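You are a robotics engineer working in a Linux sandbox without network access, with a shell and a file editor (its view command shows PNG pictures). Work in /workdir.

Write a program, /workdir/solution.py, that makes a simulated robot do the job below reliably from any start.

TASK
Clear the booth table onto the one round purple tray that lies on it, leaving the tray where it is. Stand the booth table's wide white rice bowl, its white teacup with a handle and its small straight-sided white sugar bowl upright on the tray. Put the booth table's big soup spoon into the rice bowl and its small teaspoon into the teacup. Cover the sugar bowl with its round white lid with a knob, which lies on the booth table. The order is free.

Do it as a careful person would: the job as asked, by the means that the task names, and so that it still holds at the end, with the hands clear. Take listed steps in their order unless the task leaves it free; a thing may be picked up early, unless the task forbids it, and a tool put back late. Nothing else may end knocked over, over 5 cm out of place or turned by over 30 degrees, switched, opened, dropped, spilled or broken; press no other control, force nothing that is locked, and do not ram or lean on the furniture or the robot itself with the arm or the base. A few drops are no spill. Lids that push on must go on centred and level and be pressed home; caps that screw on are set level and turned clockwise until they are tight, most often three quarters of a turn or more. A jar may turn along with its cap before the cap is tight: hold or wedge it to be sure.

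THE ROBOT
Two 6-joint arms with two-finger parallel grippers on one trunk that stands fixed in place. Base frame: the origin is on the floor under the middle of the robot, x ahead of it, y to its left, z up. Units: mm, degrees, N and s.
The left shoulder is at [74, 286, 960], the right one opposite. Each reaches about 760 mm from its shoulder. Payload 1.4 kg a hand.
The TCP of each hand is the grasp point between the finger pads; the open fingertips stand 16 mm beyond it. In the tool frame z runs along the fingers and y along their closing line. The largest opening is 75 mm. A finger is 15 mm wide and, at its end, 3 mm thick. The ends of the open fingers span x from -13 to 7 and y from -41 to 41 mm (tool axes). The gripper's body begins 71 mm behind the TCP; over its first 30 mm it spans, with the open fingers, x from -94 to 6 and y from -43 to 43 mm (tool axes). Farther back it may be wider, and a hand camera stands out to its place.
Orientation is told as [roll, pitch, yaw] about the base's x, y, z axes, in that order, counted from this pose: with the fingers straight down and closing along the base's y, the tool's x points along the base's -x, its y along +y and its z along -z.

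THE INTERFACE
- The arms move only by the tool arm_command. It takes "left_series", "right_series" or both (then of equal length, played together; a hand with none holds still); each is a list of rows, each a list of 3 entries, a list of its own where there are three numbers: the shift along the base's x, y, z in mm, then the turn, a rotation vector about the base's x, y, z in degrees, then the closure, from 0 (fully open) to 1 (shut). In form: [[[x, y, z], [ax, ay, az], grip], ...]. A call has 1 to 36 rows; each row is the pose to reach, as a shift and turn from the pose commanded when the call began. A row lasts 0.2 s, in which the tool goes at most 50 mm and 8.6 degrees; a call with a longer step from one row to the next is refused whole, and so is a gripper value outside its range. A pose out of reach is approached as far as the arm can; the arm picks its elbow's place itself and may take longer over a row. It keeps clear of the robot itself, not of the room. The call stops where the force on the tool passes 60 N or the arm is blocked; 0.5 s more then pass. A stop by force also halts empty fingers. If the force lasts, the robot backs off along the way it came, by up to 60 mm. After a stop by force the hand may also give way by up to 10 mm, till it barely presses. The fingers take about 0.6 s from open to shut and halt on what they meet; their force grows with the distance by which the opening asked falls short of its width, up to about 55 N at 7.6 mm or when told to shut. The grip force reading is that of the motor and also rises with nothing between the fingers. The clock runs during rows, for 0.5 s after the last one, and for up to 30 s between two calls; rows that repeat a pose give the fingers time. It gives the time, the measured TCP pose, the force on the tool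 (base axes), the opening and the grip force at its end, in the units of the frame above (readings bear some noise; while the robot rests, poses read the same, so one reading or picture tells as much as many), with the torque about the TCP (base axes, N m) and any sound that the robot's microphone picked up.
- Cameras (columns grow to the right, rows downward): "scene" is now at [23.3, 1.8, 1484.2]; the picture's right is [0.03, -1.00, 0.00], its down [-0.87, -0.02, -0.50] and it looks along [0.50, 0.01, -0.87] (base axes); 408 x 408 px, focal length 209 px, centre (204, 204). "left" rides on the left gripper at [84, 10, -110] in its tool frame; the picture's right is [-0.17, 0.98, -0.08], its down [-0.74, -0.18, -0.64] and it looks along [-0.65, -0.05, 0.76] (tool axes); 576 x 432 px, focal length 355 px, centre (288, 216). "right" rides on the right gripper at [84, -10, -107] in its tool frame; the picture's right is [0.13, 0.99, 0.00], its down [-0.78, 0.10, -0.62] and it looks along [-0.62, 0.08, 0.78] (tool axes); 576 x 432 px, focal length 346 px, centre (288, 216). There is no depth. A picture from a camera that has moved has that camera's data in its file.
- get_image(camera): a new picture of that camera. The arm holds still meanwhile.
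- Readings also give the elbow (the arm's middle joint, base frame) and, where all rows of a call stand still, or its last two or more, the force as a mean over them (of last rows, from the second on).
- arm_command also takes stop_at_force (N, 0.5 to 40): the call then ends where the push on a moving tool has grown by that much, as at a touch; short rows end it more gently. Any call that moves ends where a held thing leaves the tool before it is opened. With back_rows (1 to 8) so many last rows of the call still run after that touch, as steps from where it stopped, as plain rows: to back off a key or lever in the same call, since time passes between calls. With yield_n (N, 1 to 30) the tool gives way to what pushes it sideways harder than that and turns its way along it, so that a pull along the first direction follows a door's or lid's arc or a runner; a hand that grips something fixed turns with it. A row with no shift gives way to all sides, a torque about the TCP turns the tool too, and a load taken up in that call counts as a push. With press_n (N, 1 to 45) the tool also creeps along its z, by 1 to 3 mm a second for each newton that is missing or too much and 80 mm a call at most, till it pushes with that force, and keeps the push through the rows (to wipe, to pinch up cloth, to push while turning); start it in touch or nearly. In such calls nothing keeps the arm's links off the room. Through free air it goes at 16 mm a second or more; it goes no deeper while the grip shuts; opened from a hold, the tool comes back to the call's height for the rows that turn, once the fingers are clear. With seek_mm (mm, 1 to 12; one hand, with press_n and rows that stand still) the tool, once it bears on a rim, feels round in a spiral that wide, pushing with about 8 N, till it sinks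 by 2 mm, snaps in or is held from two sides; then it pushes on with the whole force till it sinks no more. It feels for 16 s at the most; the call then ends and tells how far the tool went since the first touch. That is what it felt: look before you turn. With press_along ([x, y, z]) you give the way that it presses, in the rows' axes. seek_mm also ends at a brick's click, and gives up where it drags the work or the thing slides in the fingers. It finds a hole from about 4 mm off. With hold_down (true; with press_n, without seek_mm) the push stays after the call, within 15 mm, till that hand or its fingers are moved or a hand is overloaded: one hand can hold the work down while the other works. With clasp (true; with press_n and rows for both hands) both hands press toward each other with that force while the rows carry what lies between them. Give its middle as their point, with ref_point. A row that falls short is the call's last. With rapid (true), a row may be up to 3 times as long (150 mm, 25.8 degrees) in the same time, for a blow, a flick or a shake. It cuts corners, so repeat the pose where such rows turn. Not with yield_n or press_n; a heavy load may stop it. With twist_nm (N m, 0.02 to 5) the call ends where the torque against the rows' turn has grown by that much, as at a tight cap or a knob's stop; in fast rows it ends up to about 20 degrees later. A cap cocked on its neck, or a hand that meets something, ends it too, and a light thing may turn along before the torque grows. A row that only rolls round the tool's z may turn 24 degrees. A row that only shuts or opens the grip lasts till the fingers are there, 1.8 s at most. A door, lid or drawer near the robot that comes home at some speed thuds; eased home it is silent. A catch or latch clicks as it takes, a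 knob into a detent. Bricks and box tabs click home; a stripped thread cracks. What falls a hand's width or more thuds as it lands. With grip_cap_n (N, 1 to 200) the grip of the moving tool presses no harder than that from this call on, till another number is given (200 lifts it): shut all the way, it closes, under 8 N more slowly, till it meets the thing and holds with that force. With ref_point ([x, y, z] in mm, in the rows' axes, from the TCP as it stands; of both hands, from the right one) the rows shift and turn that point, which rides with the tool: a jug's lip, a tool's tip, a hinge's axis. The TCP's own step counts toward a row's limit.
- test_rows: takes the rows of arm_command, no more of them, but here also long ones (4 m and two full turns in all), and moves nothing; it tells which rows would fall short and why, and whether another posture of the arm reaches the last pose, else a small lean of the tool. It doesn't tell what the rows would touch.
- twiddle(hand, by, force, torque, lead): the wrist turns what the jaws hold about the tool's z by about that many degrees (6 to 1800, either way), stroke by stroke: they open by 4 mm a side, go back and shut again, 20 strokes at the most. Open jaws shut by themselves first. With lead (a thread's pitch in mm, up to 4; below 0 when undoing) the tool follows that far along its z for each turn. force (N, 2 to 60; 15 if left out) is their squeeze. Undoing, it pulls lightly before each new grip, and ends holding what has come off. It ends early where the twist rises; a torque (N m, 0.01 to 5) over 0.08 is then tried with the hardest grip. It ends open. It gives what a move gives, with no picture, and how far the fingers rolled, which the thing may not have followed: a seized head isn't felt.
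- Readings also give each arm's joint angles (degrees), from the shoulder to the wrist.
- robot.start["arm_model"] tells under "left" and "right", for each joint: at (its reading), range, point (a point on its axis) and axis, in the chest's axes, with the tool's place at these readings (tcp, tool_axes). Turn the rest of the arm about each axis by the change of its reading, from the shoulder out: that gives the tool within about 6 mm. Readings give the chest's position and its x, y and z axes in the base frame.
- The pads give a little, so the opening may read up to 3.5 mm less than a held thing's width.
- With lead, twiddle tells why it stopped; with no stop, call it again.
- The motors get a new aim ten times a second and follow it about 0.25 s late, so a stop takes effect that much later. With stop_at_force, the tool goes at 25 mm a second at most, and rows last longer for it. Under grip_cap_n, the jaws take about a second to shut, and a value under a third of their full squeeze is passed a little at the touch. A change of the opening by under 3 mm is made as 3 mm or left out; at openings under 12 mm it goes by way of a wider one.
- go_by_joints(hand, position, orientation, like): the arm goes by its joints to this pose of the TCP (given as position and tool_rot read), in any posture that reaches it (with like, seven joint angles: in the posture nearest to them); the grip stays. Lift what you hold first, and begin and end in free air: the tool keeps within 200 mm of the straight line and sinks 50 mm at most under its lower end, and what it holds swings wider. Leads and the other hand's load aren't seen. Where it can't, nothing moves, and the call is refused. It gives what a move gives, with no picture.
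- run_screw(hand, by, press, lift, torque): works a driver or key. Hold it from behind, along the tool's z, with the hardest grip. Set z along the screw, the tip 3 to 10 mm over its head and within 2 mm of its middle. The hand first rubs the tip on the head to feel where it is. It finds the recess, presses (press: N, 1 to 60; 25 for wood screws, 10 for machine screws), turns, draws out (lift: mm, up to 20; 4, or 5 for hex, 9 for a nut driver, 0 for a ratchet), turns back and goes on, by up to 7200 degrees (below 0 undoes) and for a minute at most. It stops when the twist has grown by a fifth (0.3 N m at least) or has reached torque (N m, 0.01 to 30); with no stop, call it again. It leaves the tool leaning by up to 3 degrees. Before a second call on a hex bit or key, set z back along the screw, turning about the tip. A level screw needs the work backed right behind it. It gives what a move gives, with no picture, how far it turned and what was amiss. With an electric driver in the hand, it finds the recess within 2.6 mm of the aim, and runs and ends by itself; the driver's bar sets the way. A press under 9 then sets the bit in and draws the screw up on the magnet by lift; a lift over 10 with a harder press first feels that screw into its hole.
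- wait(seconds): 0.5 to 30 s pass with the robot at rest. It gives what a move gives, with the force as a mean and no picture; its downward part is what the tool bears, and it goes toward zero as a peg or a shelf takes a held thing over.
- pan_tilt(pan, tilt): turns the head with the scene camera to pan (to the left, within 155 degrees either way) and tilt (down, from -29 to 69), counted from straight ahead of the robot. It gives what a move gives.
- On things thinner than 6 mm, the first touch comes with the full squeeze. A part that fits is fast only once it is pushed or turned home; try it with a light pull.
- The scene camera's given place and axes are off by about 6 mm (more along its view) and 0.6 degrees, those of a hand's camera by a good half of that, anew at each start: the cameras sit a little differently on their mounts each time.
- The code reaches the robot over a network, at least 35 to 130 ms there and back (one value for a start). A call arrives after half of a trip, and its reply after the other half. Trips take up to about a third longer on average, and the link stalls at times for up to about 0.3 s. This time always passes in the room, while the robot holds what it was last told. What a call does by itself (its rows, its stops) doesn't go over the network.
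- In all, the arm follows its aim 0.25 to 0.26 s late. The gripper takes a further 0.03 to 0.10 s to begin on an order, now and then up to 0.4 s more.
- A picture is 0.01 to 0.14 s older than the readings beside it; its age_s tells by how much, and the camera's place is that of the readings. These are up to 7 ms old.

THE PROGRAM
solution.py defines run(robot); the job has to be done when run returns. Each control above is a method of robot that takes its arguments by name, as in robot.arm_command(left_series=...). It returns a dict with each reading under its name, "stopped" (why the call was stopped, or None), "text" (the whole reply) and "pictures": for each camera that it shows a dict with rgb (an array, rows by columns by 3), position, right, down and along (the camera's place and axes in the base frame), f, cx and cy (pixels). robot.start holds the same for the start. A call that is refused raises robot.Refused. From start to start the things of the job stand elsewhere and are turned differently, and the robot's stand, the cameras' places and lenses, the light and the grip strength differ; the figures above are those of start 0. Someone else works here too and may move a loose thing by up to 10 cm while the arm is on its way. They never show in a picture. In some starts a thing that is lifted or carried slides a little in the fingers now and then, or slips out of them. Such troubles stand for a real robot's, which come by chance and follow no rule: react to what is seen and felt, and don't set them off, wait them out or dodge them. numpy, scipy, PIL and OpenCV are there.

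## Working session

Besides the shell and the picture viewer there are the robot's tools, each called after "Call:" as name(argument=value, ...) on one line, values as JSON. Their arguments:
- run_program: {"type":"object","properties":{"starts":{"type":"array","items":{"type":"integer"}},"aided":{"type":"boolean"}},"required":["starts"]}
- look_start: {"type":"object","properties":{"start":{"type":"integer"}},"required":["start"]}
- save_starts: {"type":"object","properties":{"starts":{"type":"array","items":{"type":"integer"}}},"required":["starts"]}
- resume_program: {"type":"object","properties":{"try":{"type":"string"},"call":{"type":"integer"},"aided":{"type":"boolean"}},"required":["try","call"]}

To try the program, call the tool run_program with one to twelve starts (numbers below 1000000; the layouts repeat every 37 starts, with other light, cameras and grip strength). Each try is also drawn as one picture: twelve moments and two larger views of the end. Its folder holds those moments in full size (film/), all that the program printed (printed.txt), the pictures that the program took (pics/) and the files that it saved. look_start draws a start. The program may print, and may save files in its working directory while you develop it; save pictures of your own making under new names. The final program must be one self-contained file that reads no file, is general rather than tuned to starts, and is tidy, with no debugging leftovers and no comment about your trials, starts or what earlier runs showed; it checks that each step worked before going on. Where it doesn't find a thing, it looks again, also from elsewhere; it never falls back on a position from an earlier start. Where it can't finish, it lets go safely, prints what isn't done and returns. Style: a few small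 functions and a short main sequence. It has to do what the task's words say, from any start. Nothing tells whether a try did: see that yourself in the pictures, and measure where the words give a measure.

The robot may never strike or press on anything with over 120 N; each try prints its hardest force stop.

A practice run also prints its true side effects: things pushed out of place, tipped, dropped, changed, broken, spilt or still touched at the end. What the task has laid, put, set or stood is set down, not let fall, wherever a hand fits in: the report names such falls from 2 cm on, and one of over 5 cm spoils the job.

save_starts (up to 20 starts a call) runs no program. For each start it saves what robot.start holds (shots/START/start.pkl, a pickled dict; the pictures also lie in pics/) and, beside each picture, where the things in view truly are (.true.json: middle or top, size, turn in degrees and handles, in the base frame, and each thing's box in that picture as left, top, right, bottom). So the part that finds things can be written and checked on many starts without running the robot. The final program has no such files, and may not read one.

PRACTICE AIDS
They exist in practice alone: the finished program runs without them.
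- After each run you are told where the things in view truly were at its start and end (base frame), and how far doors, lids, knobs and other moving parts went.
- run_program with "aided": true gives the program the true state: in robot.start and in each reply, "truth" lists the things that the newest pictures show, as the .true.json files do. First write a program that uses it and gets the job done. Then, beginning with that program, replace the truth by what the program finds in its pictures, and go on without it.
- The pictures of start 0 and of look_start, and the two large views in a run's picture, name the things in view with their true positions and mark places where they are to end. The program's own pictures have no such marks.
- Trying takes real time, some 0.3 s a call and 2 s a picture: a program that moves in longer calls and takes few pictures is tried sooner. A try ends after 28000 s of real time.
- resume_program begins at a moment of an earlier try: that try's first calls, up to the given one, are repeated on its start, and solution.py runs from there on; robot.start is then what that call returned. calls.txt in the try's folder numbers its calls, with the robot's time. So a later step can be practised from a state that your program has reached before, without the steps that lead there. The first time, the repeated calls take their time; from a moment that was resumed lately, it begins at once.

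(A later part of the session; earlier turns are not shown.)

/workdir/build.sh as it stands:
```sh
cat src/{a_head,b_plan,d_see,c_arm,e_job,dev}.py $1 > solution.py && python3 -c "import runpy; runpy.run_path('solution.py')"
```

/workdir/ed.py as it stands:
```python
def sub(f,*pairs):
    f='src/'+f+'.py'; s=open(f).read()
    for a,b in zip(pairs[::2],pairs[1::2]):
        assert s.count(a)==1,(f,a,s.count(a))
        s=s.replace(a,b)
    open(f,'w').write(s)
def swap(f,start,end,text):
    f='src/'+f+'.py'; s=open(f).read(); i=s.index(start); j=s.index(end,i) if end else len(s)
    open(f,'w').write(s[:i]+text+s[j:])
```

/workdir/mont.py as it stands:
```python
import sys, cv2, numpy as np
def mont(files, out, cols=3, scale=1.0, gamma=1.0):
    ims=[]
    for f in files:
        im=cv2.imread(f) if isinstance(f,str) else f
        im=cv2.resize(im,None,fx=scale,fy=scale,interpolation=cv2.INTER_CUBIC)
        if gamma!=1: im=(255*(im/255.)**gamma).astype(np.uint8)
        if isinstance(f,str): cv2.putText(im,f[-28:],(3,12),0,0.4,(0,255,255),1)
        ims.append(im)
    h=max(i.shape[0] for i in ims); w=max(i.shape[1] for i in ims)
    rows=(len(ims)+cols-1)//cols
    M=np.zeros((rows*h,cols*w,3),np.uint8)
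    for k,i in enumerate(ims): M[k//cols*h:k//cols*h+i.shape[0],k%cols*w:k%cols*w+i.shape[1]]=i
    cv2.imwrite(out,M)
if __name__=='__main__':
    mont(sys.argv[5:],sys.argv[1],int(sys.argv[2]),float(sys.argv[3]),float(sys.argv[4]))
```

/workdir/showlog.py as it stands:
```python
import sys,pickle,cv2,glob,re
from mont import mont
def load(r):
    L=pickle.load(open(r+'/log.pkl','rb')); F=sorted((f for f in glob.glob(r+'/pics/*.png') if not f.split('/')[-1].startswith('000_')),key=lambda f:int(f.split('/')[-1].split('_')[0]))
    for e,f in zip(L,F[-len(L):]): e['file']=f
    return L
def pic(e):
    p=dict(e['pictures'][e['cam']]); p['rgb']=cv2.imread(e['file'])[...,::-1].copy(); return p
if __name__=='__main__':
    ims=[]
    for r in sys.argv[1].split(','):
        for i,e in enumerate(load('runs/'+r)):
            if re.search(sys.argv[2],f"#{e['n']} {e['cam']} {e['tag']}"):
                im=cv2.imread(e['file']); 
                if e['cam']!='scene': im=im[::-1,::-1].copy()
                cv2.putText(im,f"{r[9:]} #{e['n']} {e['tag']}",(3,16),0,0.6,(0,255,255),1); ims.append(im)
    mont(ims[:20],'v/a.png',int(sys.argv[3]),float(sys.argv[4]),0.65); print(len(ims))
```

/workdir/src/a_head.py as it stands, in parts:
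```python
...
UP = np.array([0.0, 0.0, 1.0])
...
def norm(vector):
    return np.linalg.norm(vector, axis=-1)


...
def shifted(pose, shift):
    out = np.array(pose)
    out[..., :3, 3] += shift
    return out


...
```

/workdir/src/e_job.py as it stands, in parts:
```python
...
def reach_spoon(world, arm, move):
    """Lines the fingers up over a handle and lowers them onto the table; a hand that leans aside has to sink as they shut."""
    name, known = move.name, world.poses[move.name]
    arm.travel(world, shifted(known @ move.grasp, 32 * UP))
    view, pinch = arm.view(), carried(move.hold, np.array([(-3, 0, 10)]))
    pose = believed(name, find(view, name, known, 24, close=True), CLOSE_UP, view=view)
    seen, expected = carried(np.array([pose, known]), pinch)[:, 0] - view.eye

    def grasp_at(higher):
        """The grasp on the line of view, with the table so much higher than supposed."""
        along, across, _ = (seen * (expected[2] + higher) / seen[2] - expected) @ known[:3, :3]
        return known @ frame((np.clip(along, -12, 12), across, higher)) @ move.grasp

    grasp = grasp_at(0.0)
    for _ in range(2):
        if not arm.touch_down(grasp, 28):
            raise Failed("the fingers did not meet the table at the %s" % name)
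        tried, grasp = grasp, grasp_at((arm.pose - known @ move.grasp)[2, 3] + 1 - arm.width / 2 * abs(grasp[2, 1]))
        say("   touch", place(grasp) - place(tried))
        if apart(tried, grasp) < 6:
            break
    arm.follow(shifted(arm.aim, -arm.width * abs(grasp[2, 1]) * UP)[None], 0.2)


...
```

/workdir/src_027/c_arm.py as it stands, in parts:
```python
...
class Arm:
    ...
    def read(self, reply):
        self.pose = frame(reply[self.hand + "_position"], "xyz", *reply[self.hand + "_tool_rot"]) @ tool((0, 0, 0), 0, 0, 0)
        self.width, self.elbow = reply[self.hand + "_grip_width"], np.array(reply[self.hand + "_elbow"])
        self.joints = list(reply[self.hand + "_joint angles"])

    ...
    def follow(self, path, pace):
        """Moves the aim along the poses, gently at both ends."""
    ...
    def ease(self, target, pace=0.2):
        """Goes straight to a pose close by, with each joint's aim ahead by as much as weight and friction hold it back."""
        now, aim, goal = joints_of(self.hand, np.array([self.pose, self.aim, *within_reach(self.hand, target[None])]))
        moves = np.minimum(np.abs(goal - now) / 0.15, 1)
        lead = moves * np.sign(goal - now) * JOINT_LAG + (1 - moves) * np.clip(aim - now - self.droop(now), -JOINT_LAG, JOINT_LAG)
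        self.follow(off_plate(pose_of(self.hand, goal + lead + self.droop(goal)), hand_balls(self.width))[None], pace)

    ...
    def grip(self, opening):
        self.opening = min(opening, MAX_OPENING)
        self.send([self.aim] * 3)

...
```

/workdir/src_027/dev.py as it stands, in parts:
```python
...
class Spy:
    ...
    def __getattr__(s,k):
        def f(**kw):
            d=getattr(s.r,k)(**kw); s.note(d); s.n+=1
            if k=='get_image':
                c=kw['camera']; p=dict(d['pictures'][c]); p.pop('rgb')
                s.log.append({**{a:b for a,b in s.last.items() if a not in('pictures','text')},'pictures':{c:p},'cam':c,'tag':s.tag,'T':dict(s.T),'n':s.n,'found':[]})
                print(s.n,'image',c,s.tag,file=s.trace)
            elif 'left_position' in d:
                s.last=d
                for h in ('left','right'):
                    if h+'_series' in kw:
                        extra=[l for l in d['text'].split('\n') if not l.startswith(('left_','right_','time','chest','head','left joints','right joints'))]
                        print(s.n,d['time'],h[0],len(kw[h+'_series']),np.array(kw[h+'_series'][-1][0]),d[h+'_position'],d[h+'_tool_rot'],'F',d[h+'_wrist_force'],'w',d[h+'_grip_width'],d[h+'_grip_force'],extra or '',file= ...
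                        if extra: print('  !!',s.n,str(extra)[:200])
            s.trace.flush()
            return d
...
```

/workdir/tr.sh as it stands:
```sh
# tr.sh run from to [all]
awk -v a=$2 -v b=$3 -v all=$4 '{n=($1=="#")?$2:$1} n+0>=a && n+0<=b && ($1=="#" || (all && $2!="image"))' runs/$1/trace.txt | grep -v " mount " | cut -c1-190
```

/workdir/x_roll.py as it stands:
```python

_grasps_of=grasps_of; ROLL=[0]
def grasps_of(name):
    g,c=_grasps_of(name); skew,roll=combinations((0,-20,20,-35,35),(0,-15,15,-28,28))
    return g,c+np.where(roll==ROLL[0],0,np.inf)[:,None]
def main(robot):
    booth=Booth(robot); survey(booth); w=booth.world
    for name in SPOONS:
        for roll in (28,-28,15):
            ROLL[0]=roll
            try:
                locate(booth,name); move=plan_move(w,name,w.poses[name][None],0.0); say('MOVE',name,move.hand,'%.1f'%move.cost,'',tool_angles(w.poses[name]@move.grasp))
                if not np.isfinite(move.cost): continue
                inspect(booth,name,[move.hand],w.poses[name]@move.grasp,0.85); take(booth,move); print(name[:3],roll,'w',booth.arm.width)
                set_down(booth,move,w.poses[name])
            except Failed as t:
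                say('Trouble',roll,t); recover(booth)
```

Call:
run_program(starts=[150,156,157,158,159,160], aided=true)

```text
start 150: the program ran to its end; ended at 299 s after 122 calls; force stops 1, the hardest at 60 N; side effects: none; picture: runs/028_start150/film.png
truly, at the start (base frame, mm): used rice bowl middle [496.0, -242.0, 782.0], turned 135.0 degrees; tray top [772.0, -111.0, 756.0], turned 21.0 degrees; used teacup middle [342.0, -109.0, 783.0], turned -46.0 degrees; sugar bowl middle [411.0, 6.0, 785.0], turned 30.0 degrees; sugar bowl lid middle [599.0, -382.0, 771.0], turned 39.0 degrees; used soup spoon middle [606.0, 233.0, 761.0], turned 64.0 degrees; teaspoon middle [198.0, 188.0, 759.0], turned 153.0 degrees
truly, at the end (base frame, mm): used rice bowl middle [496.0, -242.0, 782.0], turned 135.0 degrees; tray top [772.0, -111.0, 756.0], turned 21.0 degrees; used teacup middle [342.0, -109.0, 783.0], turned -46.0 degrees; sugar bowl middle [430.0, -3.0, 785.0], turned 47.0 degrees; sugar bowl lid middle [599.0, -382.0, 771.0], turned 39.0 degrees; used soup spoon middle [619.0, 235.0, 761.0], turned 58.0 degrees; teaspoon middle [190.0, 191.0, 759.0], turned 128.0 degrees
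 the hardest at 60 N']
  !! 66 ['stops so far: 1, the hardest at 60 N']
  !! 67 ['stops so far: 1, the hardest at 60 N']
  !! 68 ['stops so far: 1, the hardest at 60 N']
  !! 69 ['stops so far: 1, the hardest at 60 N']
  !! 70 ['stops so far: 1, the hardest at 60 N']
  !! 72 ['stops so far: 1, the hardest at 60 N']
  !! 74 ['stops so far: 1, the hardest at 60 N']
  !! 76 ['stops so far: 1, the hardest at 60 N']
  !! 77 ['stops so far: 1, the hardest at 60 N']
  !! 78 ['stops so far: 1, the hardest at 60 N']
  !! 79 ['stops so far: 1, the hardest at 60 N']
  !! 80 ['stops so far: 1, the hardest at 60 N']
80 Trouble 15 the fingers missed the teaspoon
  !! 81 ['stops so far: 1, the hardest at 60 N']
  !! 82 ['stops so far: 1, the hardest at 60 N']
  !! 83 ['stops so far: 1, the hardest at 60 N']
  !! 84 ['stops so far: 1, the hardest at 60 N']
  !! 86 ['stops so far: 1, the hardest at 60 N']
  !! 88 ['stops so far: 1, the hardest at 60 N']
  !! 90 ['stops so far: 1, the hardest at 60 N']
  !! 91 ['stops so far: 1, the hardest at 60 N']
  !! 92 ['stops so far: 1, the hardest at 60 N']
  !! 93 ['stops so far: 1, the hardest at 60 N']
  !! 94 ['stops so far: 1, the hardest at 60 N']
  !! 95 ['stops so far: 1, the hardest at 60 N']
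  !! 96 ['stops so far: 1, the hardest at 60 N']
  !! 97 ['stops so far: 1, the hardest at 60 N']
  !! 98 ['stops so far: 1, the hardest at 60 N']
  !! 99 ['stops so far: 1, the hardest at 60 N']
  !! 100 ['stops so far: 1, the hardest at 60 N']
  !! 101 ['stops so far: 1, the hardest at 60 N']
  !! 102 ['stops so far: 1, the hardest at 60 N']
102 Trouble 28 the fingers missed the soup spoon
  !! 103 ['stops so far: 1, the hardest at 60 N']
  !! 104 ['stops so far: 1, the hardest at 60 N']
  !! 105 ['stops so far: 1, the hardest at 60 N']
  !! 106 ['stops so far: 1, the hardest at 60 N']
  !! 108 ['stops so far: 1, the hardest at 60 N']
  !! 110 ['stops so far: 1, the hardest at 60 N']
  !! 112 ['stops so far: 1, the hardest at 60 N']
  !! 113 ['stops so far: 1, the hardest at 60 N']
  !! 114 ['stops so far: 1, the hardest at 60 N']
  !! 115 ['stops so far: 1, the hardest at 60 N']
  !! 116 ['stops so far: 1, the hardest at 60 N']
  !! 117 ['stops so far: 1, the hardest at 60 N']
117 Trouble -28 the fingers missed the soup spoon
  !! 118 ['stops so far: 1, the hardest at 60 N']
  !! 119 ['stops so far: 1, the hardest at 60 N']
  !! 120 ['stops so far: 1, the hardest at 60 N']
  !! 121 ['stops so far: 1, the hardest at 60 N']
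real 335s

start 156: the program ran to its end; ended at 281 s after 131 calls; force stops 0; side effects: none; picture: runs/028_start156/film.png
truly, at the start (base frame, mm): used rice bowl middle [471.0, -136.0, 773.0], turned -27.0 degrees; tray top [708.0, 77.0, 747.0], turned 50.0 degrees; used teacup middle [392.0, 168.0, 774.0], turned 163.0 degrees; sugar bowl middle [381.0, -37.0, 775.0], turned -76.0 degrees; sugar bowl lid middle [620.0, -225.0, 761.0], turned 50.0 degrees; used soup spoon middle [499.0, 368.0, 752.0], turned -165.0 degrees; teaspoon middle [214.0, 147.0, 750.0], turned 131.0 degrees
truly, at the end (base frame, mm): used rice bowl middle [471.0, -137.0, 773.0], turned -27.0 degrees; tray top [708.0, 77.0, 747.0], turned 50.0 degrees; used teacup middle [423.0, 225.0, 774.0], turned 169.0 degrees; sugar bowl middle [406.0, -54.0, 775.0], turned -72.0 degrees; sugar bowl lid middle [620.0, -225.0, 761.0], turned 50.0 degrees; used soup spoon middle [503.0, 374.0, 752.0], turned 176.0 degrees; teaspoon middle [212.0, 159.0, 750.0], turned 113.0 degrees; serving tray middle [708.0, 77.0, 757.0], turned 50.0 degrees
  !! 12 ['the left forearm leant on something, up to 7 N']
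  !! 13 ['the left forearm leant on something, up to 7 N']
  !! 14 ['the left forearm leant on something, up to 6 N']
tea 28 w 1.6
52 Trouble 15 the fingers missed the teaspoon
sou 28 w 2.1
sou -28 w 8.7
sou 15 w 1.8
real 504s

start 157: the program ran to its end; ended at 313 s after 138 calls; force stops 1, the hardest at 60 N; side effects: none; picture: runs/028_start157/film.png
truly, at the start (base frame, mm): used rice bowl middle [631.0, 247.0, 785.0], turned 89.0 degrees; used teacup middle [475.0, 266.0, 786.0], turned 47.0 degrees; sugar bowl middle [310.0, 340.0, 788.0], turned -12.0 degrees; sugar bowl lid middle [762.0, 273.0, 774.0], turned 95.0 degrees; used soup spoon middle [310.0, 215.0, 764.0], turned 173.0 degrees; teaspoon middle [263.0, 569.0, 762.0], turned 103.0 degrees
truly, at the end (base frame, mm): used rice bowl middle [631.0, 247.0, 785.0], turned 89.0 degrees; used teacup middle [484.0, 262.0, 786.0], turned 46.0 degrees; sugar bowl middle [310.0, 340.0, 788.0], turned -12.0 degrees; sugar bowl lid middle [762.0, 273.0, 774.0], turned 95.0 degrees; used soup spoon middle [303.0, 194.0, 764.0], turned -176.0 degrees
 1, the hardest at 60 N']
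  !! 85 ['stops so far: 1, the hardest at 60 N']
  !! 87 ['stops so far: 1, the hardest at 60 N']
  !! 89 ['stops so far: 1, the hardest at 60 N']
  !! 90 ['stops so far: 1, the hardest at 60 N']
  !! 91 ['stops so far: 1, the hardest at 60 N']
  !! 92 ['stops so far: 1, the hardest at 60 N']
  !! 93 ['stops so far: 1, the hardest at 60 N']
  !! 94 ['stops so far: 1, the hardest at 60 N']
  !! 95 ['stops so far: 1, the hardest at 60 N']
  !! 96 ['stops so far: 1, the hardest at 60 N']
  !! 97 ['stops so far: 1, the hardest at 60 N']
  !! 98 ['stops so far: 1, the hardest at 60 N']
  !! 99 ['stops so far: 1, the hardest at 60 N']
sou -28 w 2.0
  !! 100 ['stops so far: 1, the hardest at 60 N']
  !! 101 ['stops so far: 1, the hardest at 60 N']
  !! 102 ['stops so far: 1, the hardest at 60 N']
  !! 103 ['stops so far: 1, the hardest at 60 N']
  !! 104 ['stops so far: 1, the hardest at 60 N']
  !! 105 ['stops so far: 1, the hardest at 60 N']
  !! 106 ['stops so far: 1, the hardest at 60 N']
  !! 107 ['stops so far: 1, the hardest at 60 N']
  !! 108 ['stops so far: 1, the hardest at 60 N']
  !! 109 ['stops so far: 1, the hardest at 60 N']
  !! 110 ['stops so far: 1, the hardest at 60 N']
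  !! 111 ['stops so far: 1, the hardest at 60 N']
  !! 112 ['stops so far: 1, the hardest at 60 N']
  !! 113 ['stops so far: 1, the hardest at 60 N']
  !! 115 ['stops so far: 1, the hardest at 60 N']
  !! 117 ['stops so far: 1, the hardest at 60 N']
  !! 119 ['stops so far: 1, the hardest at 60 N']
  !! 120 ['stops so far: 1, the hardest at 60 N']
  !! 121 ['stops so far: 1, the hardest at 60 N']
  !! 122 ['stops so far: 1, the hardest at 60 N']
  !! 123 ['stops so far: 1, the hardest at 60 N']
  !! 124 ['stops so far: 1, the hardest at 60 N']
  !! 125 ['stops so far: 1, the hardest at 60 N']
  !! 126 ['stops so far: 1, the hardest at 60 N']
sou 15 w 8.2
  !! 127 ['stops so far: 1, the hardest at 60 N']
  !! 128 ['stops so far: 1, the hardest at 60 N']
  !! 129 ['stops so far: 1, the hardest at 60 N']
  !! 130 ['stops so far: 1, the hardest at 60 N']
  !! 131 ['stops so far: 1, the hardest at 60 N']
  !! 132 ['stops so far: 1, the hardest at 60 N']
  !! 133 ['stops so far: 1, the hardest at 60 N']
  !! 134 ['stops so far: 1, the hardest at 60 N']
  !! 135 ['stops so far: 1, the hardest at 60 N']
  !! 136 ['stops so far: 1, the hardest at 60 N']
  !! 137 ['stops so far: 1, the hardest at 60 N']
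  !! 138 ['stops so far: 1, the hardest at 60 N']
real 363s

start 158: the program ran to its end; ended at 219 s after 88 calls; force stops 0; side effects: none; picture: runs/028_start158/film.png
truly, at the start (base frame, mm): used rice bowl middle [446.0, -183.0, 783.0], turned -113.0 degrees; tray top [709.0, -40.0, 757.0], turned 50.0 degrees; used teacup middle [450.0, 171.0, 784.0], turned -91.0 degrees; sugar bowl middle [319.0, 57.0, 785.0], turned 56.0 degrees; sugar bowl lid middle [558.0, -287.0, 771.0], turned 38.0 degrees; used soup spoon middle [540.0, 363.0, 762.0], turned 136.0 degrees; teaspoon middle [192.0, 201.0, 760.0], turned -6.0 degrees; ordering sticker middle [559.0, -317.0, 753.0], turned -46.0 degrees
truly, at the end (base frame, mm): used rice bowl middle [446.0, -183.0, 783.0], turned -113.0 degrees; tray top [709.0, -40.0, 757.0], turned 50.0 degrees; used teacup middle [450.0, 171.0, 784.0], turned -91.0 degrees; sugar bowl middle [319.0, 57.0, 785.0], turned 56.0 degrees; sugar bowl lid middle [558.0, -287.0, 771.0], turned 38.0 degrees; used soup spoon middle [572.0, 359.0, 762.0], turned 150.0 degrees; teaspoon middle [192.0, 201.0, 760.0], turned -6.0 degrees; serving tray middle [709.0, -40.0, 767.0], turned 50.0 degrees
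sou 28 w 2.3
sou -28 w 2.3
sou 15 w 9.5
real 253s

start 159: the program ran to its end; ended at 314 s after 155 calls; force stops 1, the hardest at 60 N; side effects: none; picture: runs/028_start159/film.png
truly, at the start (base frame, mm): used rice bowl middle [508.0, -192.0, 771.0], turned 62.0 degrees; tray top [733.0, -8.0, 745.0], turned 43.0 degrees; used teacup middle [374.0, -90.0, 772.0], turned 107.0 degrees; sugar bowl middle [417.0, 156.0, 773.0], turned -12.0 degrees; sugar bowl lid middle [595.0, -273.0, 759.0], turned 44.0 degrees; used soup spoon middle [496.0, 378.0, 750.0], turned 164.0 degrees; teaspoon middle [305.0, 203.0, 748.0], turned -106.0 degrees
truly, at the end (base frame, mm): used rice bowl middle [508.0, -192.0, 771.0], turned 62.0 degrees; tray top [733.0, -8.0, 745.0], turned 43.0 degrees; used teacup middle [374.0, -90.0, 772.0], turned 107.0 degrees; sugar bowl middle [417.0, 156.0, 773.0], turned -12.0 degrees; sugar bowl lid middle [595.0, -273.0, 759.0], turned 44.0 degrees; used soup spoon middle [540.0, 409.0, 750.0], turned 121.0 degrees; teaspoon middle [330.0, 213.0, 748.0], turned -115.0 degrees; serving tray middle [733.0, -8.0, 755.0], turned 43.0 degrees
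st at 60 N']
  !! 101 ['stops so far: 1, the hardest at 60 N']
  !! 102 ['stops so far: 1, the hardest at 60 N']
  !! 104 ['stops so far: 1, the hardest at 60 N']
  !! 106 ['stops so far: 1, the hardest at 60 N']
  !! 108 ['stops so far: 1, the hardest at 60 N']
  !! 109 ['stops so far: 1, the hardest at 60 N']
  !! 110 ['stops so far: 1, the hardest at 60 N']
  !! 111 ['stops so far: 1, the hardest at 60 N']
  !! 112 ['stops so far: 1, the hardest at 60 N']
  !! 113 ['stops so far: 1, the hardest at 60 N']
sou -28 w 8.4
  !! 114 ['stops so far: 1, the hardest at 60 N']
  !! 115 ['stops so far: 1, the hardest at 60 N']
  !! 116 ['stops so far: 1, the hardest at 60 N']
  !! 117 ['stops so far: 1, the hardest at 60 N']
  !! 118 ['stops so far: 1, the hardest at 60 N']
  !! 119 ['stops so far: 1, the hardest at 60 N']
  !! 120 ['stops so far: 1, the hardest at 60 N']
  !! 121 ['stops so far: 1, the hardest at 60 N']
  !! 122 ['stops so far: 1, the hardest at 60 N']
  !! 123 ['stops so far: 1, the hardest at 60 N']
  !! 124 ['stops so far: 1, the hardest at 60 N']
  !! 125 ['stops so far: 1, the hardest at 60 N']
  !! 126 ['stops so far: 1, the hardest at 60 N']
  !! 128 ['stops so far: 1, the hardest at 60 N']
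  !! 130 ['stops so far: 1, the hardest at 60 N']
  !! 132 ['stops so far: 1, the hardest at 60 N']
  !! 133 ['stops so far: 1, the hardest at 60 N']
  !! 134 ['stops so far: 1, the hardest at 60 N']
  !! 135 ['stops so far: 1, the hardest at 60 N']
  !! 136 ['stops so far: 1, the hardest at 60 N']
  !! 137 ['stops so far: 1, the hardest at 60 N']
  !! 138 ['stops so far: 1, the hardest at 60 N']
  !! 139 ['stops so far: 1, the hardest at 60 N']
  !! 140 ['stops so far: 1, the hardest at 60 N']
  !! 141 ['stops so far: 1, the hardest at 60 N']
  !! 142 ['stops so far: 1, the hardest at 60 N']
  !! 143 ['stops so far: 1, the hardest at 60 N']
  !! 144 ['stops so far: 1, the hardest at 60 N']
sou 15 w 2.2
  !! 145 ['stops so far: 1, the hardest at 60 N']
  !! 146 ['stops so far: 1, the hardest at 60 N']
  !! 147 ['stops so far: 1, the hardest at 60 N']
  !! 148 ['stops so far: 1, the hardest at 60 N']
  !! 149 ['stops so far: 1, the hardest at 60 N']
  !! 150 ['stops so far: 1, the hardest at 60 N']
  !! 151 ['stops so far: 1, the hardest at 60 N']
  !! 152 ['stops so far: 1, the hardest at 60 N']
  !! 153 ['stops so far: 1, the hardest at 60 N']
  !! 154 ['stops so far: 1, the hardest at 60 N']
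  !! 155 ['stops so far: 1, the hardest at 60 N']
real 395s

start 160: the program ran to its end; ended at 331 s after 143 calls; force stops 0; side effects: none; picture: runs/028_start160/film.png
truly, at the start (base frame, mm): used rice bowl middle [466.0, -274.0, 788.0], turned 65.0 degrees; tray top [757.0, -111.0, 762.0], turned 44.0 degrees; used teacup middle [355.0, -21.0, 789.0], turned 2.0 degrees; sugar bowl middle [408.0, -132.0, 791.0], turned -29.0 degrees; sugar bowl lid middle [580.0, -374.0, 777.0], turned 39.0 degrees; used soup spoon middle [566.0, 243.0, 768.0], turned -93.0 degrees; teaspoon middle [302.0, 92.0, 765.0], turned 4.0 degrees; ordering sticker middle [581.0, -404.0, 759.0], turned -46.0 degrees
truly, at the end (base frame, mm): used rice bowl middle [466.0, -274.0, 788.0], turned 65.0 degrees; tray top [757.0, -111.0, 762.0], turned 44.0 degrees; used teacup middle [355.0, -26.0, 789.0], turned 4.0 degrees; sugar bowl middle [408.0, -132.0, 791.0], turned -29.0 degrees; sugar bowl lid middle [580.0, -374.0, 777.0], turned 39.0 degrees; used soup spoon middle [574.0, 255.0, 768.0], turned -125.0 degrees; teaspoon middle [317.0, 101.0, 766.0], turned -75.0 degrees; serving tray middle [757.0, -111.0, 773.0], turned 44.0 degrees
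17 Trouble 28 the fingers missed the teaspoon
33 Trouble -28 the fingers missed the teaspoon
tea 15 w 5.9
sou 28 w 2.3
sou -28 w 2.1
sou 15 w 8.9
real 388s
```

```bash
cd /workdir && sed -i "s/'left joints','right joints'))\]/'left joints','right joints','stops so far'))]/" src/dev.py && for r in 150 157 159; do n=$(grep -m1 "60 N" runs/028_start$r/trace.txt | cut -d' ' -f1); echo == $r $n; grep MOVE runs/028_start$r/trace.txt | awk -v n=$n '$2<=n' | tail -1; awk -v a=$((n-4)) -v b=$((n+1)) '{n=($1=="#")?$2:$1} n+0>=a && n+0<=b' runs/028_start$r/trace.txt | grep -v mount | cut -c1-420; done; bash tr.sh 028_start156 6 16 1
```

```text
== 150 56
# 40 MOVE teaspoon right 12.3  [-27.4  28.  -40. ]
52 143.8 r 3 [ 0.8 -0.4 -3.5] [203.7, 155.9, 790.8] [34.8, 34.6, -14.1] F [-1.6, -3.8, 3.2] w 36.0 0.0 
53 145.0 r 3 [ 0.2 -0.2 -4.5] [203.8, 156.3, 790.5] [34.8, 34.6, -14.2] F [-2.1, -4.5, 5.7] w 36.0 0.0 
54 146.2 r 3 [ 0.4 -0.3 -3.8] [204.2, 156.6, 790.4] [34.8, 34.6, -14.3] F [-2.9, -6.0, 8.2] w 36.0 0.1 
# 54    touch [ 0.8  1.3 -2.7]
55 147.7 r 4 [  0.    0.  -16.9] [206.2, 158.0, 792.5] [34.9, 36.7, -14.8] F [-4.5, -10.7, 19.2] w 36.0 0.0 
56 148.6 r 3 [0. 0. 0.] [207.7, 158.1, 790.2] [35.5, 37.1, -14.3] F [0.5, -0.5, -0.4] w 11.9 0.0 ['stops so far: 1, the hardest at 60 N', 'stopped in row 1 (right hand): the force on the tool passed its limit at 60 N (the readings are from after the stop); the commanded pose is now the measured one']
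# 57    stayed [ 0.3 -0.1  0.1]
# 57 Trouble -28 the right arm stopped: stopped in row 1 (right hand): the force on the tool passed its limit at 60 N (the readings are from after the stop); the commanded pose is now the measured one
== 157 78
# 64 MOVE soup spoon left 8.2  [ -6.9 -28.   10. ]
74 189.5 l 3 [-5.5  0.  -5.9] [340.5, 216.5, 778.7] [-28.4, -8.8, -1.0] F [2.1, -0.2, 2.4] w 36.0 0.0 
75 190.7 l 3 [ 2.1 -0.  -3.3] [340.5, 216.5, 778.5] [-28.6, -8.7, -0.9] F [-2.6, -0.2, 5.1] w 36.0 0.1 
76 191.9 l 3 [-2.6  0.1 -5.6] [340.1, 215.6, 777.9] [-28.9, -8.7, -0.9] F [-1.0, 0.6, 8.9] w 35.7 0.0 
# 76    touch [ 0.3 -0.2 -0.3]
77 193.3 l 4 [  0.    0.  -16.8] [340.5, 216.1, 777.1] [-30.3, -8.0, 0.3] F [-5.8, 6.5, 24.9] w 35.4 0.0 
78 194.3 l 3 [0. 0. 0.] [343.0, 209.4, 770.9] [-32.2, -8.1, -0.1] F [1.0, 0.6, -0.6] w 0.0 43.6 ['stops so far: 1, the hardest at 60 N', 'stopped in row 1 (left hand): the force on the tool passed its limit at 60 N (the readings are from after the stop); the commanded pose is now the measured one']
# 79    stayed [0.  0.1 0. ]
# 79 Trouble 28 the left arm stopped: stopped in row 1 (left hand): the force on the tool passed its limit at 60 N (the readings are from after the stop); the commanded pose is now the measured one
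== 159 16
# 6 MOVE teaspoon left 8.6  [ 77. -28. -28.]
12 46.8 l 5 [ -6.8   0.1 -18.1] [310.2, 238.9, 765.3] [-31.1, 24.9, 62.1] F [-2.0, -2.8, 5.0] w 36.0 0.0 
13 47.9 l 3 [ 4.9  1.2 -4.6] [311.1, 237.3, 765.0] [-31.5, 25.9, 61.6] F [-1.6, 1.9, 4.5] w 36.0 0.0 
14 49.1 l 3 [-0.4 -0.1 -4.1] [311.3, 237.1, 764.7] [-31.8, 26.4, 61.5] F [-3.8, 0.9, 10.1] w 36.0 0.0 
# 14    touch [-3.9 -0.5  7.6]
15 50.4 l 4 [  0.    0.  -16.9] [312.1, 236.4, 762.7] [-32.9, 27.7, 61.4] F [-10.4, 5.6, 33.2] w 35.5 0.0 
16 51.2 l 3 [0. 0. 0.] [312.8, 234.7, 765.4] [-34.0, 28.6, 60.7] F [0.1, 1.1, 1.4] w 29.5 0.1 ['stops so far: 1, the hardest at 60 N', 'stopped in row 1 (left hand): the force on the tool passed its limit at 60 N (the readings are from after the stop); the commanded pose is now the measured one']
# 17    stayed [0.  0.3 0.2]
# 17 Trouble 28 the left arm stopped: stopped in row 1 (left hand): the force on the tool passed its limit at 60 N (the readings are from after the stop); the commanded pose is now the measured one
#   6 observe teaspoon 0.50 [206.6 153.5 734. ] yaw 129 tilt [0.8 0.7] ([214.0, 147.0, 750.0], 131.0, 0, [743.0, 757.0])
# 6 MOVE teaspoon left 8.5  [-50.6 -28.  -28. ]
7 31.1 r 23 [ -53.  -752.8  198.2] [204.6, -641.5, 1077.7] [-0.3, -29.2, -67.0] F [1.8, -4.0, 3.6] w 75.0 0.0 
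8 35.9 l 21 [  89.1 -531.6 -181.4] [240.4, 132.7, 902.3] [-10.6, 19.0, -63.1] F [0.2, -0.4, 1.2] w 75.0 0.1 
#   9 observe teaspoon 0.53 [215.3 138.  728.2] yaw 122 tilt [-0.3 -0.2] ([214.0, 147.0, 750.0], 131.0, 0, [743.0, 757.0])
10 44.0 l 6 [  -3.6  -19.8 -129.4] [234.9, 113.8, 773.0] [-30.9, 24.6, -71.8] F [-4.1, 3.0, 1.8] w 36.0 0.0 
#   11 observe teaspoon 0.42 [215.6 143.  737.2] yaw 123 tilt [1.1 0.7] ([214.0, 147.0, 750.0], 131.0, 0, [743.0, 757.0])
12 46.8 l 5 [ -4.    6.8 -19.5] [237.2, 112.2, 765.9] [-30.6, 23.9, -71.6] F [-0.4, -0.9, 6.5] w 35.9 0.0 ['the left forearm leant on something, up to 7 N']
13 47.9 l 3 [ 0.2  0.8 -4.1] [237.4, 112.4, 765.6] [-30.9, 24.1, -71.4] F [-2.9, 0.4, 9.3] w 35.8 0.0 ['the left forearm leant on something, up to 7 N']
14 49.1 l 3 [-0.  0. -4.] [237.5, 112.4, 765.5] [-31.3, 24.4, -71.3] F [1.0, -0.8, 11.1] w 35.7 0.0 ['the left forearm leant on something, up to 6 N']
# 14    touch [ 5.8  6.3 20.9]
15 51.0 l 7 [ 8.5  3.9 37.3] [238.5, 125.3, 775.0] [-31.4, 25.0, -71.9] F [5.0, -3.9, -3.2] w 36.0 0.1 
16 52.4 l 4 [ -0.2  -2.2 -12.3] [239.7, 123.4, 770.2] [-31.1, 24.9, -72.1] F [-2.1, 2.2, 1.8] w 36.0 0.1 
```

```bash
cd /workdir && cat > e33.py <<'E'
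from ed import *
sub('e_job','''    arm.follow(shifted(arm.aim, -arm.width * abs(grasp[2, 1]) * UP)[None], 0.2)
''','''    for opening in (24, 14) if abs(grasp[2, 1]) > 0.1 else ():
        arm.grip(opening)
        arm.ease(shifted(arm.pose, -8 * UP))
''')
E
python3 e33.py; cat > t_moved.py <<'E'
from lab import *
for r in sorted(glob.glob('runs/'+sys.argv[1])):
    try: L=load(r)
    except Exception: continue
    tr=open(r+'/trace.txt').read(); moves=[(int(m[1]),m[2]) for m in re.finditer(r'# (\d+) MOVE (.*)',tr)]
    last={}
    for e in L:
        for k,t in e['T'].items():
            c=np.array(t.get('centre',t.get('top')))[:2]
            if k in last and norm(c-last[k][1])>3:
                during=[m for i,(n,m) in enumerate(moves) if n<=e['n'] and (i+1==len(moves) or moves[i+1][0]>=last[k][0])]
                if not any(m.startswith(k) for m in during): print(r[5:],k,'#%d-%d'%(last[k][0],e['n']),c-last[k][1],during[-1:])
            last[k]=(e['n'],c)
E
python3 t_moved.py '028_*'; python3 t_moved.py '02[56]_*'
```

```text
028_start150 sugar bowl #45-71 [19. -9.] ['teaspoon left 5.9  [-47.2 -15.  -40. ]']
028_start156 sugar bowl #11-36 [  5. -11.] ['teaspoon left inf  [106.9   0.  -50. ]']
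028_start156 sugar bowl #40-42 [16. -7.] ['teaspoon left 6.0  [-73.8 -15.  -40. ]']
028_start156 teacup #42-57 [31. 57.] ['soup spoon left 7.9  [  7.2 -28.   10. ]']
028_start156 sugar bowl #42-57 [4. 1.] ['soup spoon left 7.9  [  7.2 -28.   10. ]']
028_start157 teacup #68-84 [ 9. -4.] ['soup spoon left 8.1  [-17.4  28.    0. ]']
028_start160 teacup #11-22 [ 0. -5.] ['teaspoon left 7.8  [-85.1 -28.    0. ]']
025_start115 sugar bowl #135-150 [4. 0.] ['lid right 2.3  [15.  0. 40.] [15.  0. 40.]']
025_start115 teacup #172-187 [-3. -1.] ['teaspoon left 1.2  [ 38.   0. -14.] [ 20.5 -17.9  41.9]']
025_start115 rice bowl #211-226 [-2. -7.] ['soup spoon left 4.0  [ 76.2 -15.    0. ] [ 60.2 -35.4  44.7]']
025_start117 soup spoon #170-194 [3. 1.] ['teaspoon left 8.8 RELAY [ -3.8   0.  -40. ] [ 90.   0. -40.]']
025_start117 teacup #211-225 [-2.  6.] ['teaspoon left 0.1  [-88.8   0.    0. ] [-60.   0.  52.]']
025_start118 rice bowl #239-253 [4. 7.] ['soup spoon left 1.9  [28.9  0.  20. ] [ 78.3 -24.2 -19. ]']
025_start119 teacup #201-214 [ 4. -1.] ['teaspoon left 1.6  [-50.1   0.  -28. ] [-65.5  17.9  27.9]']
025_start120 sugar bowl #134-148 [4. 1.] ['lid left 1.3  [-0.  0. 35.] [-0.  0. 35.]']
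025_start122 sugar bowl #118-141 [-3. -1.] ['lid right 2.4  [15.  0. 40.] [15.  0. 40.]']
025_start122 teacup #204-218 [1. 3.] ['teaspoon left 1.6  [76.6  0.  10. ] [-50.5  17.9  65.9]']
026_start111 sugar bowl #138-154 [3. 1.] ['lid right 2.4  [15.  0. 40.] [15.  0. 40.]']
026_start123 teacup #205-210 [-3. -1.] ['teaspoon right 5.1  [161.9   0.   30. ] [-0.  0. 82.]']
026_start124 tray #77-82 [5. 0.] ['sugar bowl left 1.2  [ 3.5 -2.  36. ] [ 90.   8. -25.]']
026_start124 sugar bowl #181-205 [ 0. -5.] ['lid right 0.8  [30. -0. 35.] [30. -0. 35.]']
026_start126 sugar bowl #120-142 [ 4. -3.] ['lid right 0.3  [-45.   0.  25.] [-45.   0.  25.]']
026_start127 sugar bowl #154-170 [4. 0.] ['lid left 3.6  [-15.   0.  45.] [-15.   0.  45.]']
026_start127 teacup #183-204 [4. 5.] ['teaspoon left 3.7  [-118.1  -15.    10. ] [-50.5  17.9  65.9]']
026_start130 sugar bowl #121-135 [2. 3.] ['lid right 3.6  [30.  0. 45.] [30.  0. 45.]']
026_start131 teacup #146-171 [-11.  -3.] ['teaspoon right 0.4  [129.4   0.    0. ] [-15.   0.  52.]']
026_start132 sugar bowl #123-139 [4. 0.] ['lid right 3.6  [15.  0. 45.] [15.  0. 45.]']
026_start133 rice bowl #234-260 [-2. -5.] ['soup spoon left 1.2  [79.2  0.  10. ] [ 41.7 -24.2  49. ]']
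```

```bash
cd /workdir && bash build.sh x_roll.py
```

```text
(no output)
```

Call:
run_program(starts=[150,157,159,160], aided=true)

```text
start 150: the program ran to its end; ended at 297 s after 135 calls; force stops 0; side effects: none; picture: runs/029_start150/film.png
truly, at the start (base frame, mm): used rice bowl middle [496.0, -242.0, 782.0], turned 135.0 degrees; tray top [772.0, -111.0, 756.0], turned 21.0 degrees; used teacup middle [342.0, -109.0, 783.0], turned -46.0 degrees; sugar bowl middle [411.0, 6.0, 785.0], turned 30.0 degrees; sugar bowl lid middle [599.0, -382.0, 771.0], turned 39.0 degrees; used soup spoon middle [606.0, 233.0, 761.0], turned 64.0 degrees; teaspoon middle [198.0, 188.0, 759.0], turned 153.0 degrees
truly, at the end (base frame, mm): used rice bowl middle [496.0, -242.0, 782.0], turned 135.0 degrees; tray top [772.0, -111.0, 756.0], turned 21.0 degrees; used teacup middle [342.0, -109.0, 783.0], turned -46.0 degrees; sugar bowl middle [411.0, 6.0, 785.0], turned 30.0 degrees; sugar bowl lid middle [599.0, -382.0, 771.0], turned 39.0 degrees; used soup spoon middle [585.0, 234.0, 761.0], turned 84.0 degrees; teaspoon middle [187.0, 186.0, 759.0], turned 138.0 degrees; serving tray middle [772.0, -111.0, 766.0], turned 21.0 degrees
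tea 28 w 2.0
tea 15 w 6.4
sou -28 w 2.0
132 Trouble 15 the fingers missed the soup spoon
real 329s

start 157: the program ran to its end; ended at 367 s after 184 calls; force stops 0; side effects: none; picture: runs/029_start157/film.png
truly, at the start (base frame, mm): used rice bowl middle [631.0, 247.0, 785.0], turned 89.0 degrees; used teacup middle [475.0, 266.0, 786.0], turned 47.0 degrees; sugar bowl middle [310.0, 340.0, 788.0], turned -12.0 degrees; sugar bowl lid middle [762.0, 273.0, 774.0], turned 95.0 degrees; used soup spoon middle [310.0, 215.0, 764.0], turned 173.0 degrees; teaspoon middle [263.0, 569.0, 762.0], turned 103.0 degrees
truly, at the end (base frame, mm): used rice bowl middle [631.0, 247.0, 785.0], turned 89.0 degrees; used teacup middle [479.0, 265.0, 786.0], turned 47.0 degrees; sugar bowl middle [310.0, 340.0, 788.0], turned -12.0 degrees; sugar bowl lid middle [762.0, 273.0, 774.0], turned 95.0 degrees; used soup spoon middle [317.0, 219.0, 764.0], turned 171.0 degrees; teaspoon middle [236.0, 563.0, 762.0], turned 95.0 degrees; ordering sticker middle [788.0, 257.0, 755.0], turned 10.0 degrees
tea 28 w 1.7
tea -28 w 1.4
  !! 55 ['stopped in row 9 (left hand): the held thing left the tool; the commanded pose is now the measured one']
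56    stayed [-0.1  0.  -0.1]
56 Trouble -28 the left arm stopped: stopped in row 9 (left hand): the held thing left the tool; the commanded pose is now the measured one
  !! 80 ['stopped in row 3 (left hand): the held thing left the tool; the commanded pose is now the measured one']
81    stayed [ 0.1  0.8 -0.2]
81 Trouble 15 the left arm stopped: stopped in row 3 (left hand): the held thing left the tool; the commanded pose is now the measured one
sou 28 w 2.0
sou -28 w 2.0
sou 15 w 8.8
real 383s

start 159: the program ran to its end; ended at 329 s after 184 calls; force stops 0; side effects: none; picture: runs/029_start159/film.png
truly, at the start (base frame, mm): used rice bowl middle [508.0, -192.0, 771.0], turned 62.0 degrees; tray top [733.0, -8.0, 745.0], turned 43.0 degrees; used teacup middle [374.0, -90.0, 772.0], turned 107.0 degrees; sugar bowl middle [417.0, 156.0, 773.0], turned -12.0 degrees; sugar bowl lid middle [595.0, -273.0, 759.0], turned 44.0 degrees; used soup spoon middle [496.0, 378.0, 750.0], turned 164.0 degrees; teaspoon middle [305.0, 203.0, 748.0], turned -106.0 degrees
truly, at the end (base frame, mm): used rice bowl middle [508.0, -192.0, 771.0], turned 62.0 degrees; tray top [733.0, -8.0, 745.0], turned 43.0 degrees; used teacup middle [374.0, -90.0, 772.0], turned 107.0 degrees; sugar bowl middle [502.0, 207.0, 773.0], turned -13.0 degrees; sugar bowl lid middle [595.0, -273.0, 759.0], turned 44.0 degrees; used soup spoon middle [518.0, 395.0, 750.0], turned 141.0 degrees; teaspoon middle [301.0, 209.0, 748.0], turned -120.0 degrees; serving tray middle [733.0, -8.0, 755.0], turned 43.0 degrees
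tea 28 w 1.7
51 Trouble -28 the fingers missed the teaspoon
tea 15 w 1.7
sou 28 w 2.2
sou -28 w 8.4
sou 15 w 8.9
real 515s

start 160: the program ran to its end; ended at 319 s after 167 calls; force stops 0; side effects: none; picture: runs/029_start160/film.png
truly, at the start (base frame, mm): used rice bowl middle [466.0, -274.0, 788.0], turned 65.0 degrees; tray top [757.0, -111.0, 762.0], turned 44.0 degrees; used teacup middle [355.0, -21.0, 789.0], turned 2.0 degrees; sugar bowl middle [408.0, -132.0, 791.0], turned -29.0 degrees; sugar bowl lid middle [580.0, -374.0, 777.0], turned 39.0 degrees; used soup spoon middle [566.0, 243.0, 768.0], turned -93.0 degrees; teaspoon middle [302.0, 92.0, 765.0], turned 4.0 degrees; ordering sticker middle [581.0, -404.0, 759.0], turned -46.0 degrees
truly, at the end (base frame, mm): used rice bowl middle [466.0, -274.0, 788.0], turned 65.0 degrees; tray top [757.0, -111.0, 762.0], turned 44.0 degrees; used teacup middle [355.0, -21.0, 789.0], turned 2.0 degrees; sugar bowl middle [408.0, -132.0, 791.0], turned -29.0 degrees; sugar bowl lid middle [580.0, -374.0, 777.0], turned 39.0 degrees; used soup spoon middle [578.0, 254.0, 768.0], turned -111.0 degrees; teaspoon middle [268.0, 61.0, 766.0], turned -13.0 degrees; serving tray middle [757.0, -111.0, 773.0], turned 44.0 degrees
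tea 28 w 1.7
47 Trouble -28 the fingers missed the teaspoon
tea 15 w 1.7
sou 28 w 2.3
sou -28 w 2.3
sou 15 w 9.7
real 400s
```

```bash
cd /workdir && cat > t_moved2.py <<'E'
from lab import *
for r in sorted(glob.glob('runs/02[0-7]_*')+glob.glob('runs/01[5-9]_*')):
    try: L=load(r)
    except Exception: continue
    tr=open(r+'/trace.txt').read(); grips=[(int(m[1]),m[2].strip()) for m in re.finditer(r'# +(\d+) gripped \S+ ([a-z ]+)',tr)]
    moves=[(int(m[1]),m[2]) for m in re.finditer(r'# (\d+) MOVE (.*?) (left|right)',tr)]
    last={}
    for e in L:
        for k,t in e['T'].items():
            c=np.array(t.get('centre',t.get('top')))[:2]
            if k in last and norm(c-last[k][1])>25:
                mv=[m for m in moves if m[0]<=last[k][0]+1][-1:] or [(0,'')]
                if not any(g[1]==k and mv[0][0]<=g[0]<=e['n'] for g in grips):
                    tray=e['T'].get('tray'); on=tray and norm(last[k][1]-tray.get('centre',tray.get('top'))[:2])<190
                    if on: print(r[5:],k,'#%d-%d'%(last[k][0],e['n']),c-last[k][1],mv,'ON TRAY')
                    else: print(r[5:8]+r[14:],k,end='; ')
            last[k]=(e['n'],c)
E
python3 t_moved2.py
```

```text
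0170 rice bowl; 018_start38 sugar bowl #81-86 [ 38. -71.] [(73, 'teacup')] ON TRAY
018_start38 sugar bowl #86-98 [-25.  19.] [(73, 'teacup')] ON TRAY
0203 teaspoon; 02047 rice bowl; 02047 soup spoon; 02047 soup spoon; 02115 sugar bowl; 021_start38 tray #43-48 [ 22. -18.] [(35, 'rice bowl')] ON TRAY
0219 sugar bowl; 022_start26 sugar bowl #49-65 [  0. -86.] [(35, 'teacup')] ON TRAY
02244 teaspoon; 02325 rice bowl; 02325 sugar bowl; 025115 sugar bowl; 025115 sugar bowl; 025117 teaspoon; 026111 sugar bowl; 026123 teacup; 026124 sugar bowl; 026127 soup spoon; 027135 sugar bowl; 027_start136 rice bowl #306-328 [32.  4.] [(299, 'soup spoon')] ON TRAY
027148 sugar bowl; 027_start149 teacup #149-151 [ 19. -30.] [(141, 'sugar bowl')] ON TRAY
027_start149 sugar bowl #149-151 [ 22. -29.] [(141, 'sugar bowl')] ON TRAY
027150 soup spoon; 027154 teacup; 027_start155 sugar bowl #36-39 [ 46. -31.] [(36, 'teacup')] ON TRAY
```

```bash
cd /workdir && bash tr.sh 027_start155 28 42 1 | cut -c1-170; echo; bash tr.sh 022_start26 44 66 | cut -c1-170; echo;  bash tr.sh 027_start136 299 330 | cut -c1-170
```

```text
28 64.5 r 3 [ 2.   0.7 -4.2] [607.6, -167.8, 821.5] [-12.3, -19.0, 49.2] F [0.1, -0.2, 3.5] w 6.8 51.2 
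#   28 down sugar bowl 0.00 [ 584.5 -139.8  794. ] yaw 0 tilt [-3.  -2.2] ([585.0, -142.0, 794.0], 40.0, 3, [758.0, 830.0])
29 65.8 r 4 [ 1.7 -0.1 10.5] [607.8, -167.1, 822.1] [-12.2, -19.2, 49.2] F [0.1, -0.4, 1.3] w 6.8 51.0 
30 67.1 r 3 [0. 0. 0.] [607.9, -167.6, 822.1] [-12.2, -19.2, 49.1] F [-1.3, -0.8, 0.2] w 22.6 0.0 
31 69.3 r 8 [ 2.3  0.7 51.2] [611.5, -166.8, 874.9] [-13.1, -20.3, 49.5] F [7.4, 1.4, 0.4] w 22.6 0.1 
32 74.2 r 21 [-524.3 -518.2  207.3] [88.5, -686.7, 1075.5] [0.1, -29.6, -85.8] F [1.6, -3.8, 2.8] w 22.6 0.1 
# 34    head error [-9.  13.7  6.1]
#   34 survey sugar bowl 0.73 [ 582.4 -132.7  795.8] yaw 0 tilt [0. 0.] ([585.0, -143.0, 793.0], 40.0, 0, [760.0, 825.0])
#   34 survey teacup 0.65 [436.4 148.6 794.3] yaw 0 tilt [0. 0.] ([435.0, 142.0, 787.0], 140.0, 0, [756.0, 818.0])
#   34 survey rice bowl 0.66 [ 410.1 -255.9  793.3] yaw 0 tilt [0. 0.] ([418.0, -265.0, 786.0], 38.0, 0, [756.0, 816.0])
35 84.2 r 30 [449.  557.4 -93.1] [534.7, -129.1, 980.3] [-9.9, 19.0, 131.2] F [3.5, 1.6, -0.5] w 74.7 0.0 
#   36 observe sugar bowl 0.84 [ 582.3 -132.8  796.2] yaw 0 tilt [2.3 0.5] ([585.0, -143.0, 793.0], 40.0, 0, [760.0, 825.0])
# 36 MOVE teacup right 0.6  [-55.5   7.  -25. ] [-105.    7.  -25.]
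37 99.0 r 36 [-35.4 -77.9  63.1] [498.4, -206.9, 1053.5] [18.3, 19.3, -72.0] F [-8.6, 0.4, -4.9] w 74.7 0.2 
38 100.9 r 7 [ 119.    15.7 -110.1] [618.3, -190.9, 936.8] [20.4, 18.7, -97.9] F [7.8, -0.6, 1.1] w 74.7 0.1 
#   39 observe tray 0.51 [705.3 -91.3 780.1] yaw -0 tilt [ 1.4 -1.5] ([703.0, -99.0, 770.0], 24.0, 0, [756.0, 785.0])
40 104.5 r 10 [-171.   266.7   34.7] [449.1, 74.7, 964.8] [10.8, 28.8, -69.7] F [5.2, 2.4, -1.4] w 74.7 0.1 
#   41 observe teacup 0.80 [440.2 144.9 803. ] yaw 140 tilt [1.6 0.6] ([435.0, 142.0, 787.0], 140.0, 0, [756.0, 818.0])
#   41 handle teacup 0.79 [440.5 144.  803. ] yaw 140 tilt [0. 0.] ([435.0, 142.0, 787.0], 140.0, 0, [756.0, 818.0])
42 106.9 r 5 [-56.2  52.9 -44.6] [393.8, 128.9, 934.7] [8.5, 25.1, -52.3] F [0.0, 0.0, 0.6] w 35.7 0.1 

#   45 gripped 6.0 teacup 0.00 [ 307.4 -202.3  779.8] yaw 152 tilt [-0.4  0.3] ([298.0, -196.0, 784.0], 144.0, 4, [749.0, 820.0])
#   49 held teacup 0.66 [ 617.2 -455.2  816.9] yaw -105 tilt [ 0.9 -0.1] ([609.0, -462.0, 819.0], -112.0, 2, [786.0, 853.0])
#   59 down teacup 0.00 [ 630.6 -449.2  787.1] yaw -105 tilt [-0.8 -0.1] ([622.0, -462.0, 788.0], -112.0, 0, [756.0, 819.0])
# 65    head error [-8.1  6.5 11. ]
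#   65 survey sugar bowl 0.79 [ 498.8 -593.6  787. ] yaw 0 tilt [0. 0.] ([489.0, -587.0, 789.0], -12.0, 0, [757.0, 822.0])
#   65 survey teacup 0.75 [ 641.8 -454.6  785.5] yaw 0 tilt [0. 0.] ([622.0, -462.0, 788.0], -112.0, 0, [757.0, 819.0])
#   65 survey rice bowl 0.60 [ 508.9 -192.6  784.5] yaw 0 tilt [0. 0.] ([500.0, -197.0, 783.0], 36.0, 0, [753.0, 813.0])
# 65 MOVE rice bowl right 0.0  [-60.  11.   0.] [-60.  11.   0.]

#   299 observe soup spoon 0.59 [609.9 200.8 767.3] yaw -71 tilt [-0.6 -0.2] ([607.0, 206.0, 769.0], -70.0, 178, [757.0, 781.0])
# 299 MOVE soup spoon left 3.3  [108.5   0.  -14. ] [ 60.2 -45.2  40.5]
#   302 observe rice bowl 0.75 [741.1  14.1 807.6] yaw 15 tilt [-0.9 -1.6] ([739.0, 22.0, 793.0], 121.0, 0, [763.0, 823.0])
#   304 observe soup spoon 0.56 [608.7 208.3 781.5] yaw -73 tilt [-1.2 -0.4] ([607.0, 206.0, 769.0], -70.0, 178, [757.0, 781.0])
#   306 observe soup spoon 0.59 [608.1 210.7 776.2] yaw -70 tilt [2.  0.8] ([607.0, 206.0, 769.0], -70.0, 178, [757.0, 781.0])
# 316    touch [-0.6  3.2 -9.5]
#   317 gripped 9.7 soup spoon 0.00 [613.  209.2 771.7] yaw -73 tilt [-0.3 -1.8] ([612.0, 208.0, 769.0], -73.0, 177, [757.0, 780.0])
#   319 goal soup spoon 0.00 [725.5  59.6 844.1] yaw -75 tilt [ 36.2 -55. ] ([741.0, 67.0, 884.0], -47.0, 138, [816.0, 953.0])
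#   328 down True soup spoon 0.00 [729.9  57.6 859.6] yaw -74 tilt [ 36.  -55.9] ([749.0, 62.0, 833.0], -46.0, 140, [767.0, 899.0])
```

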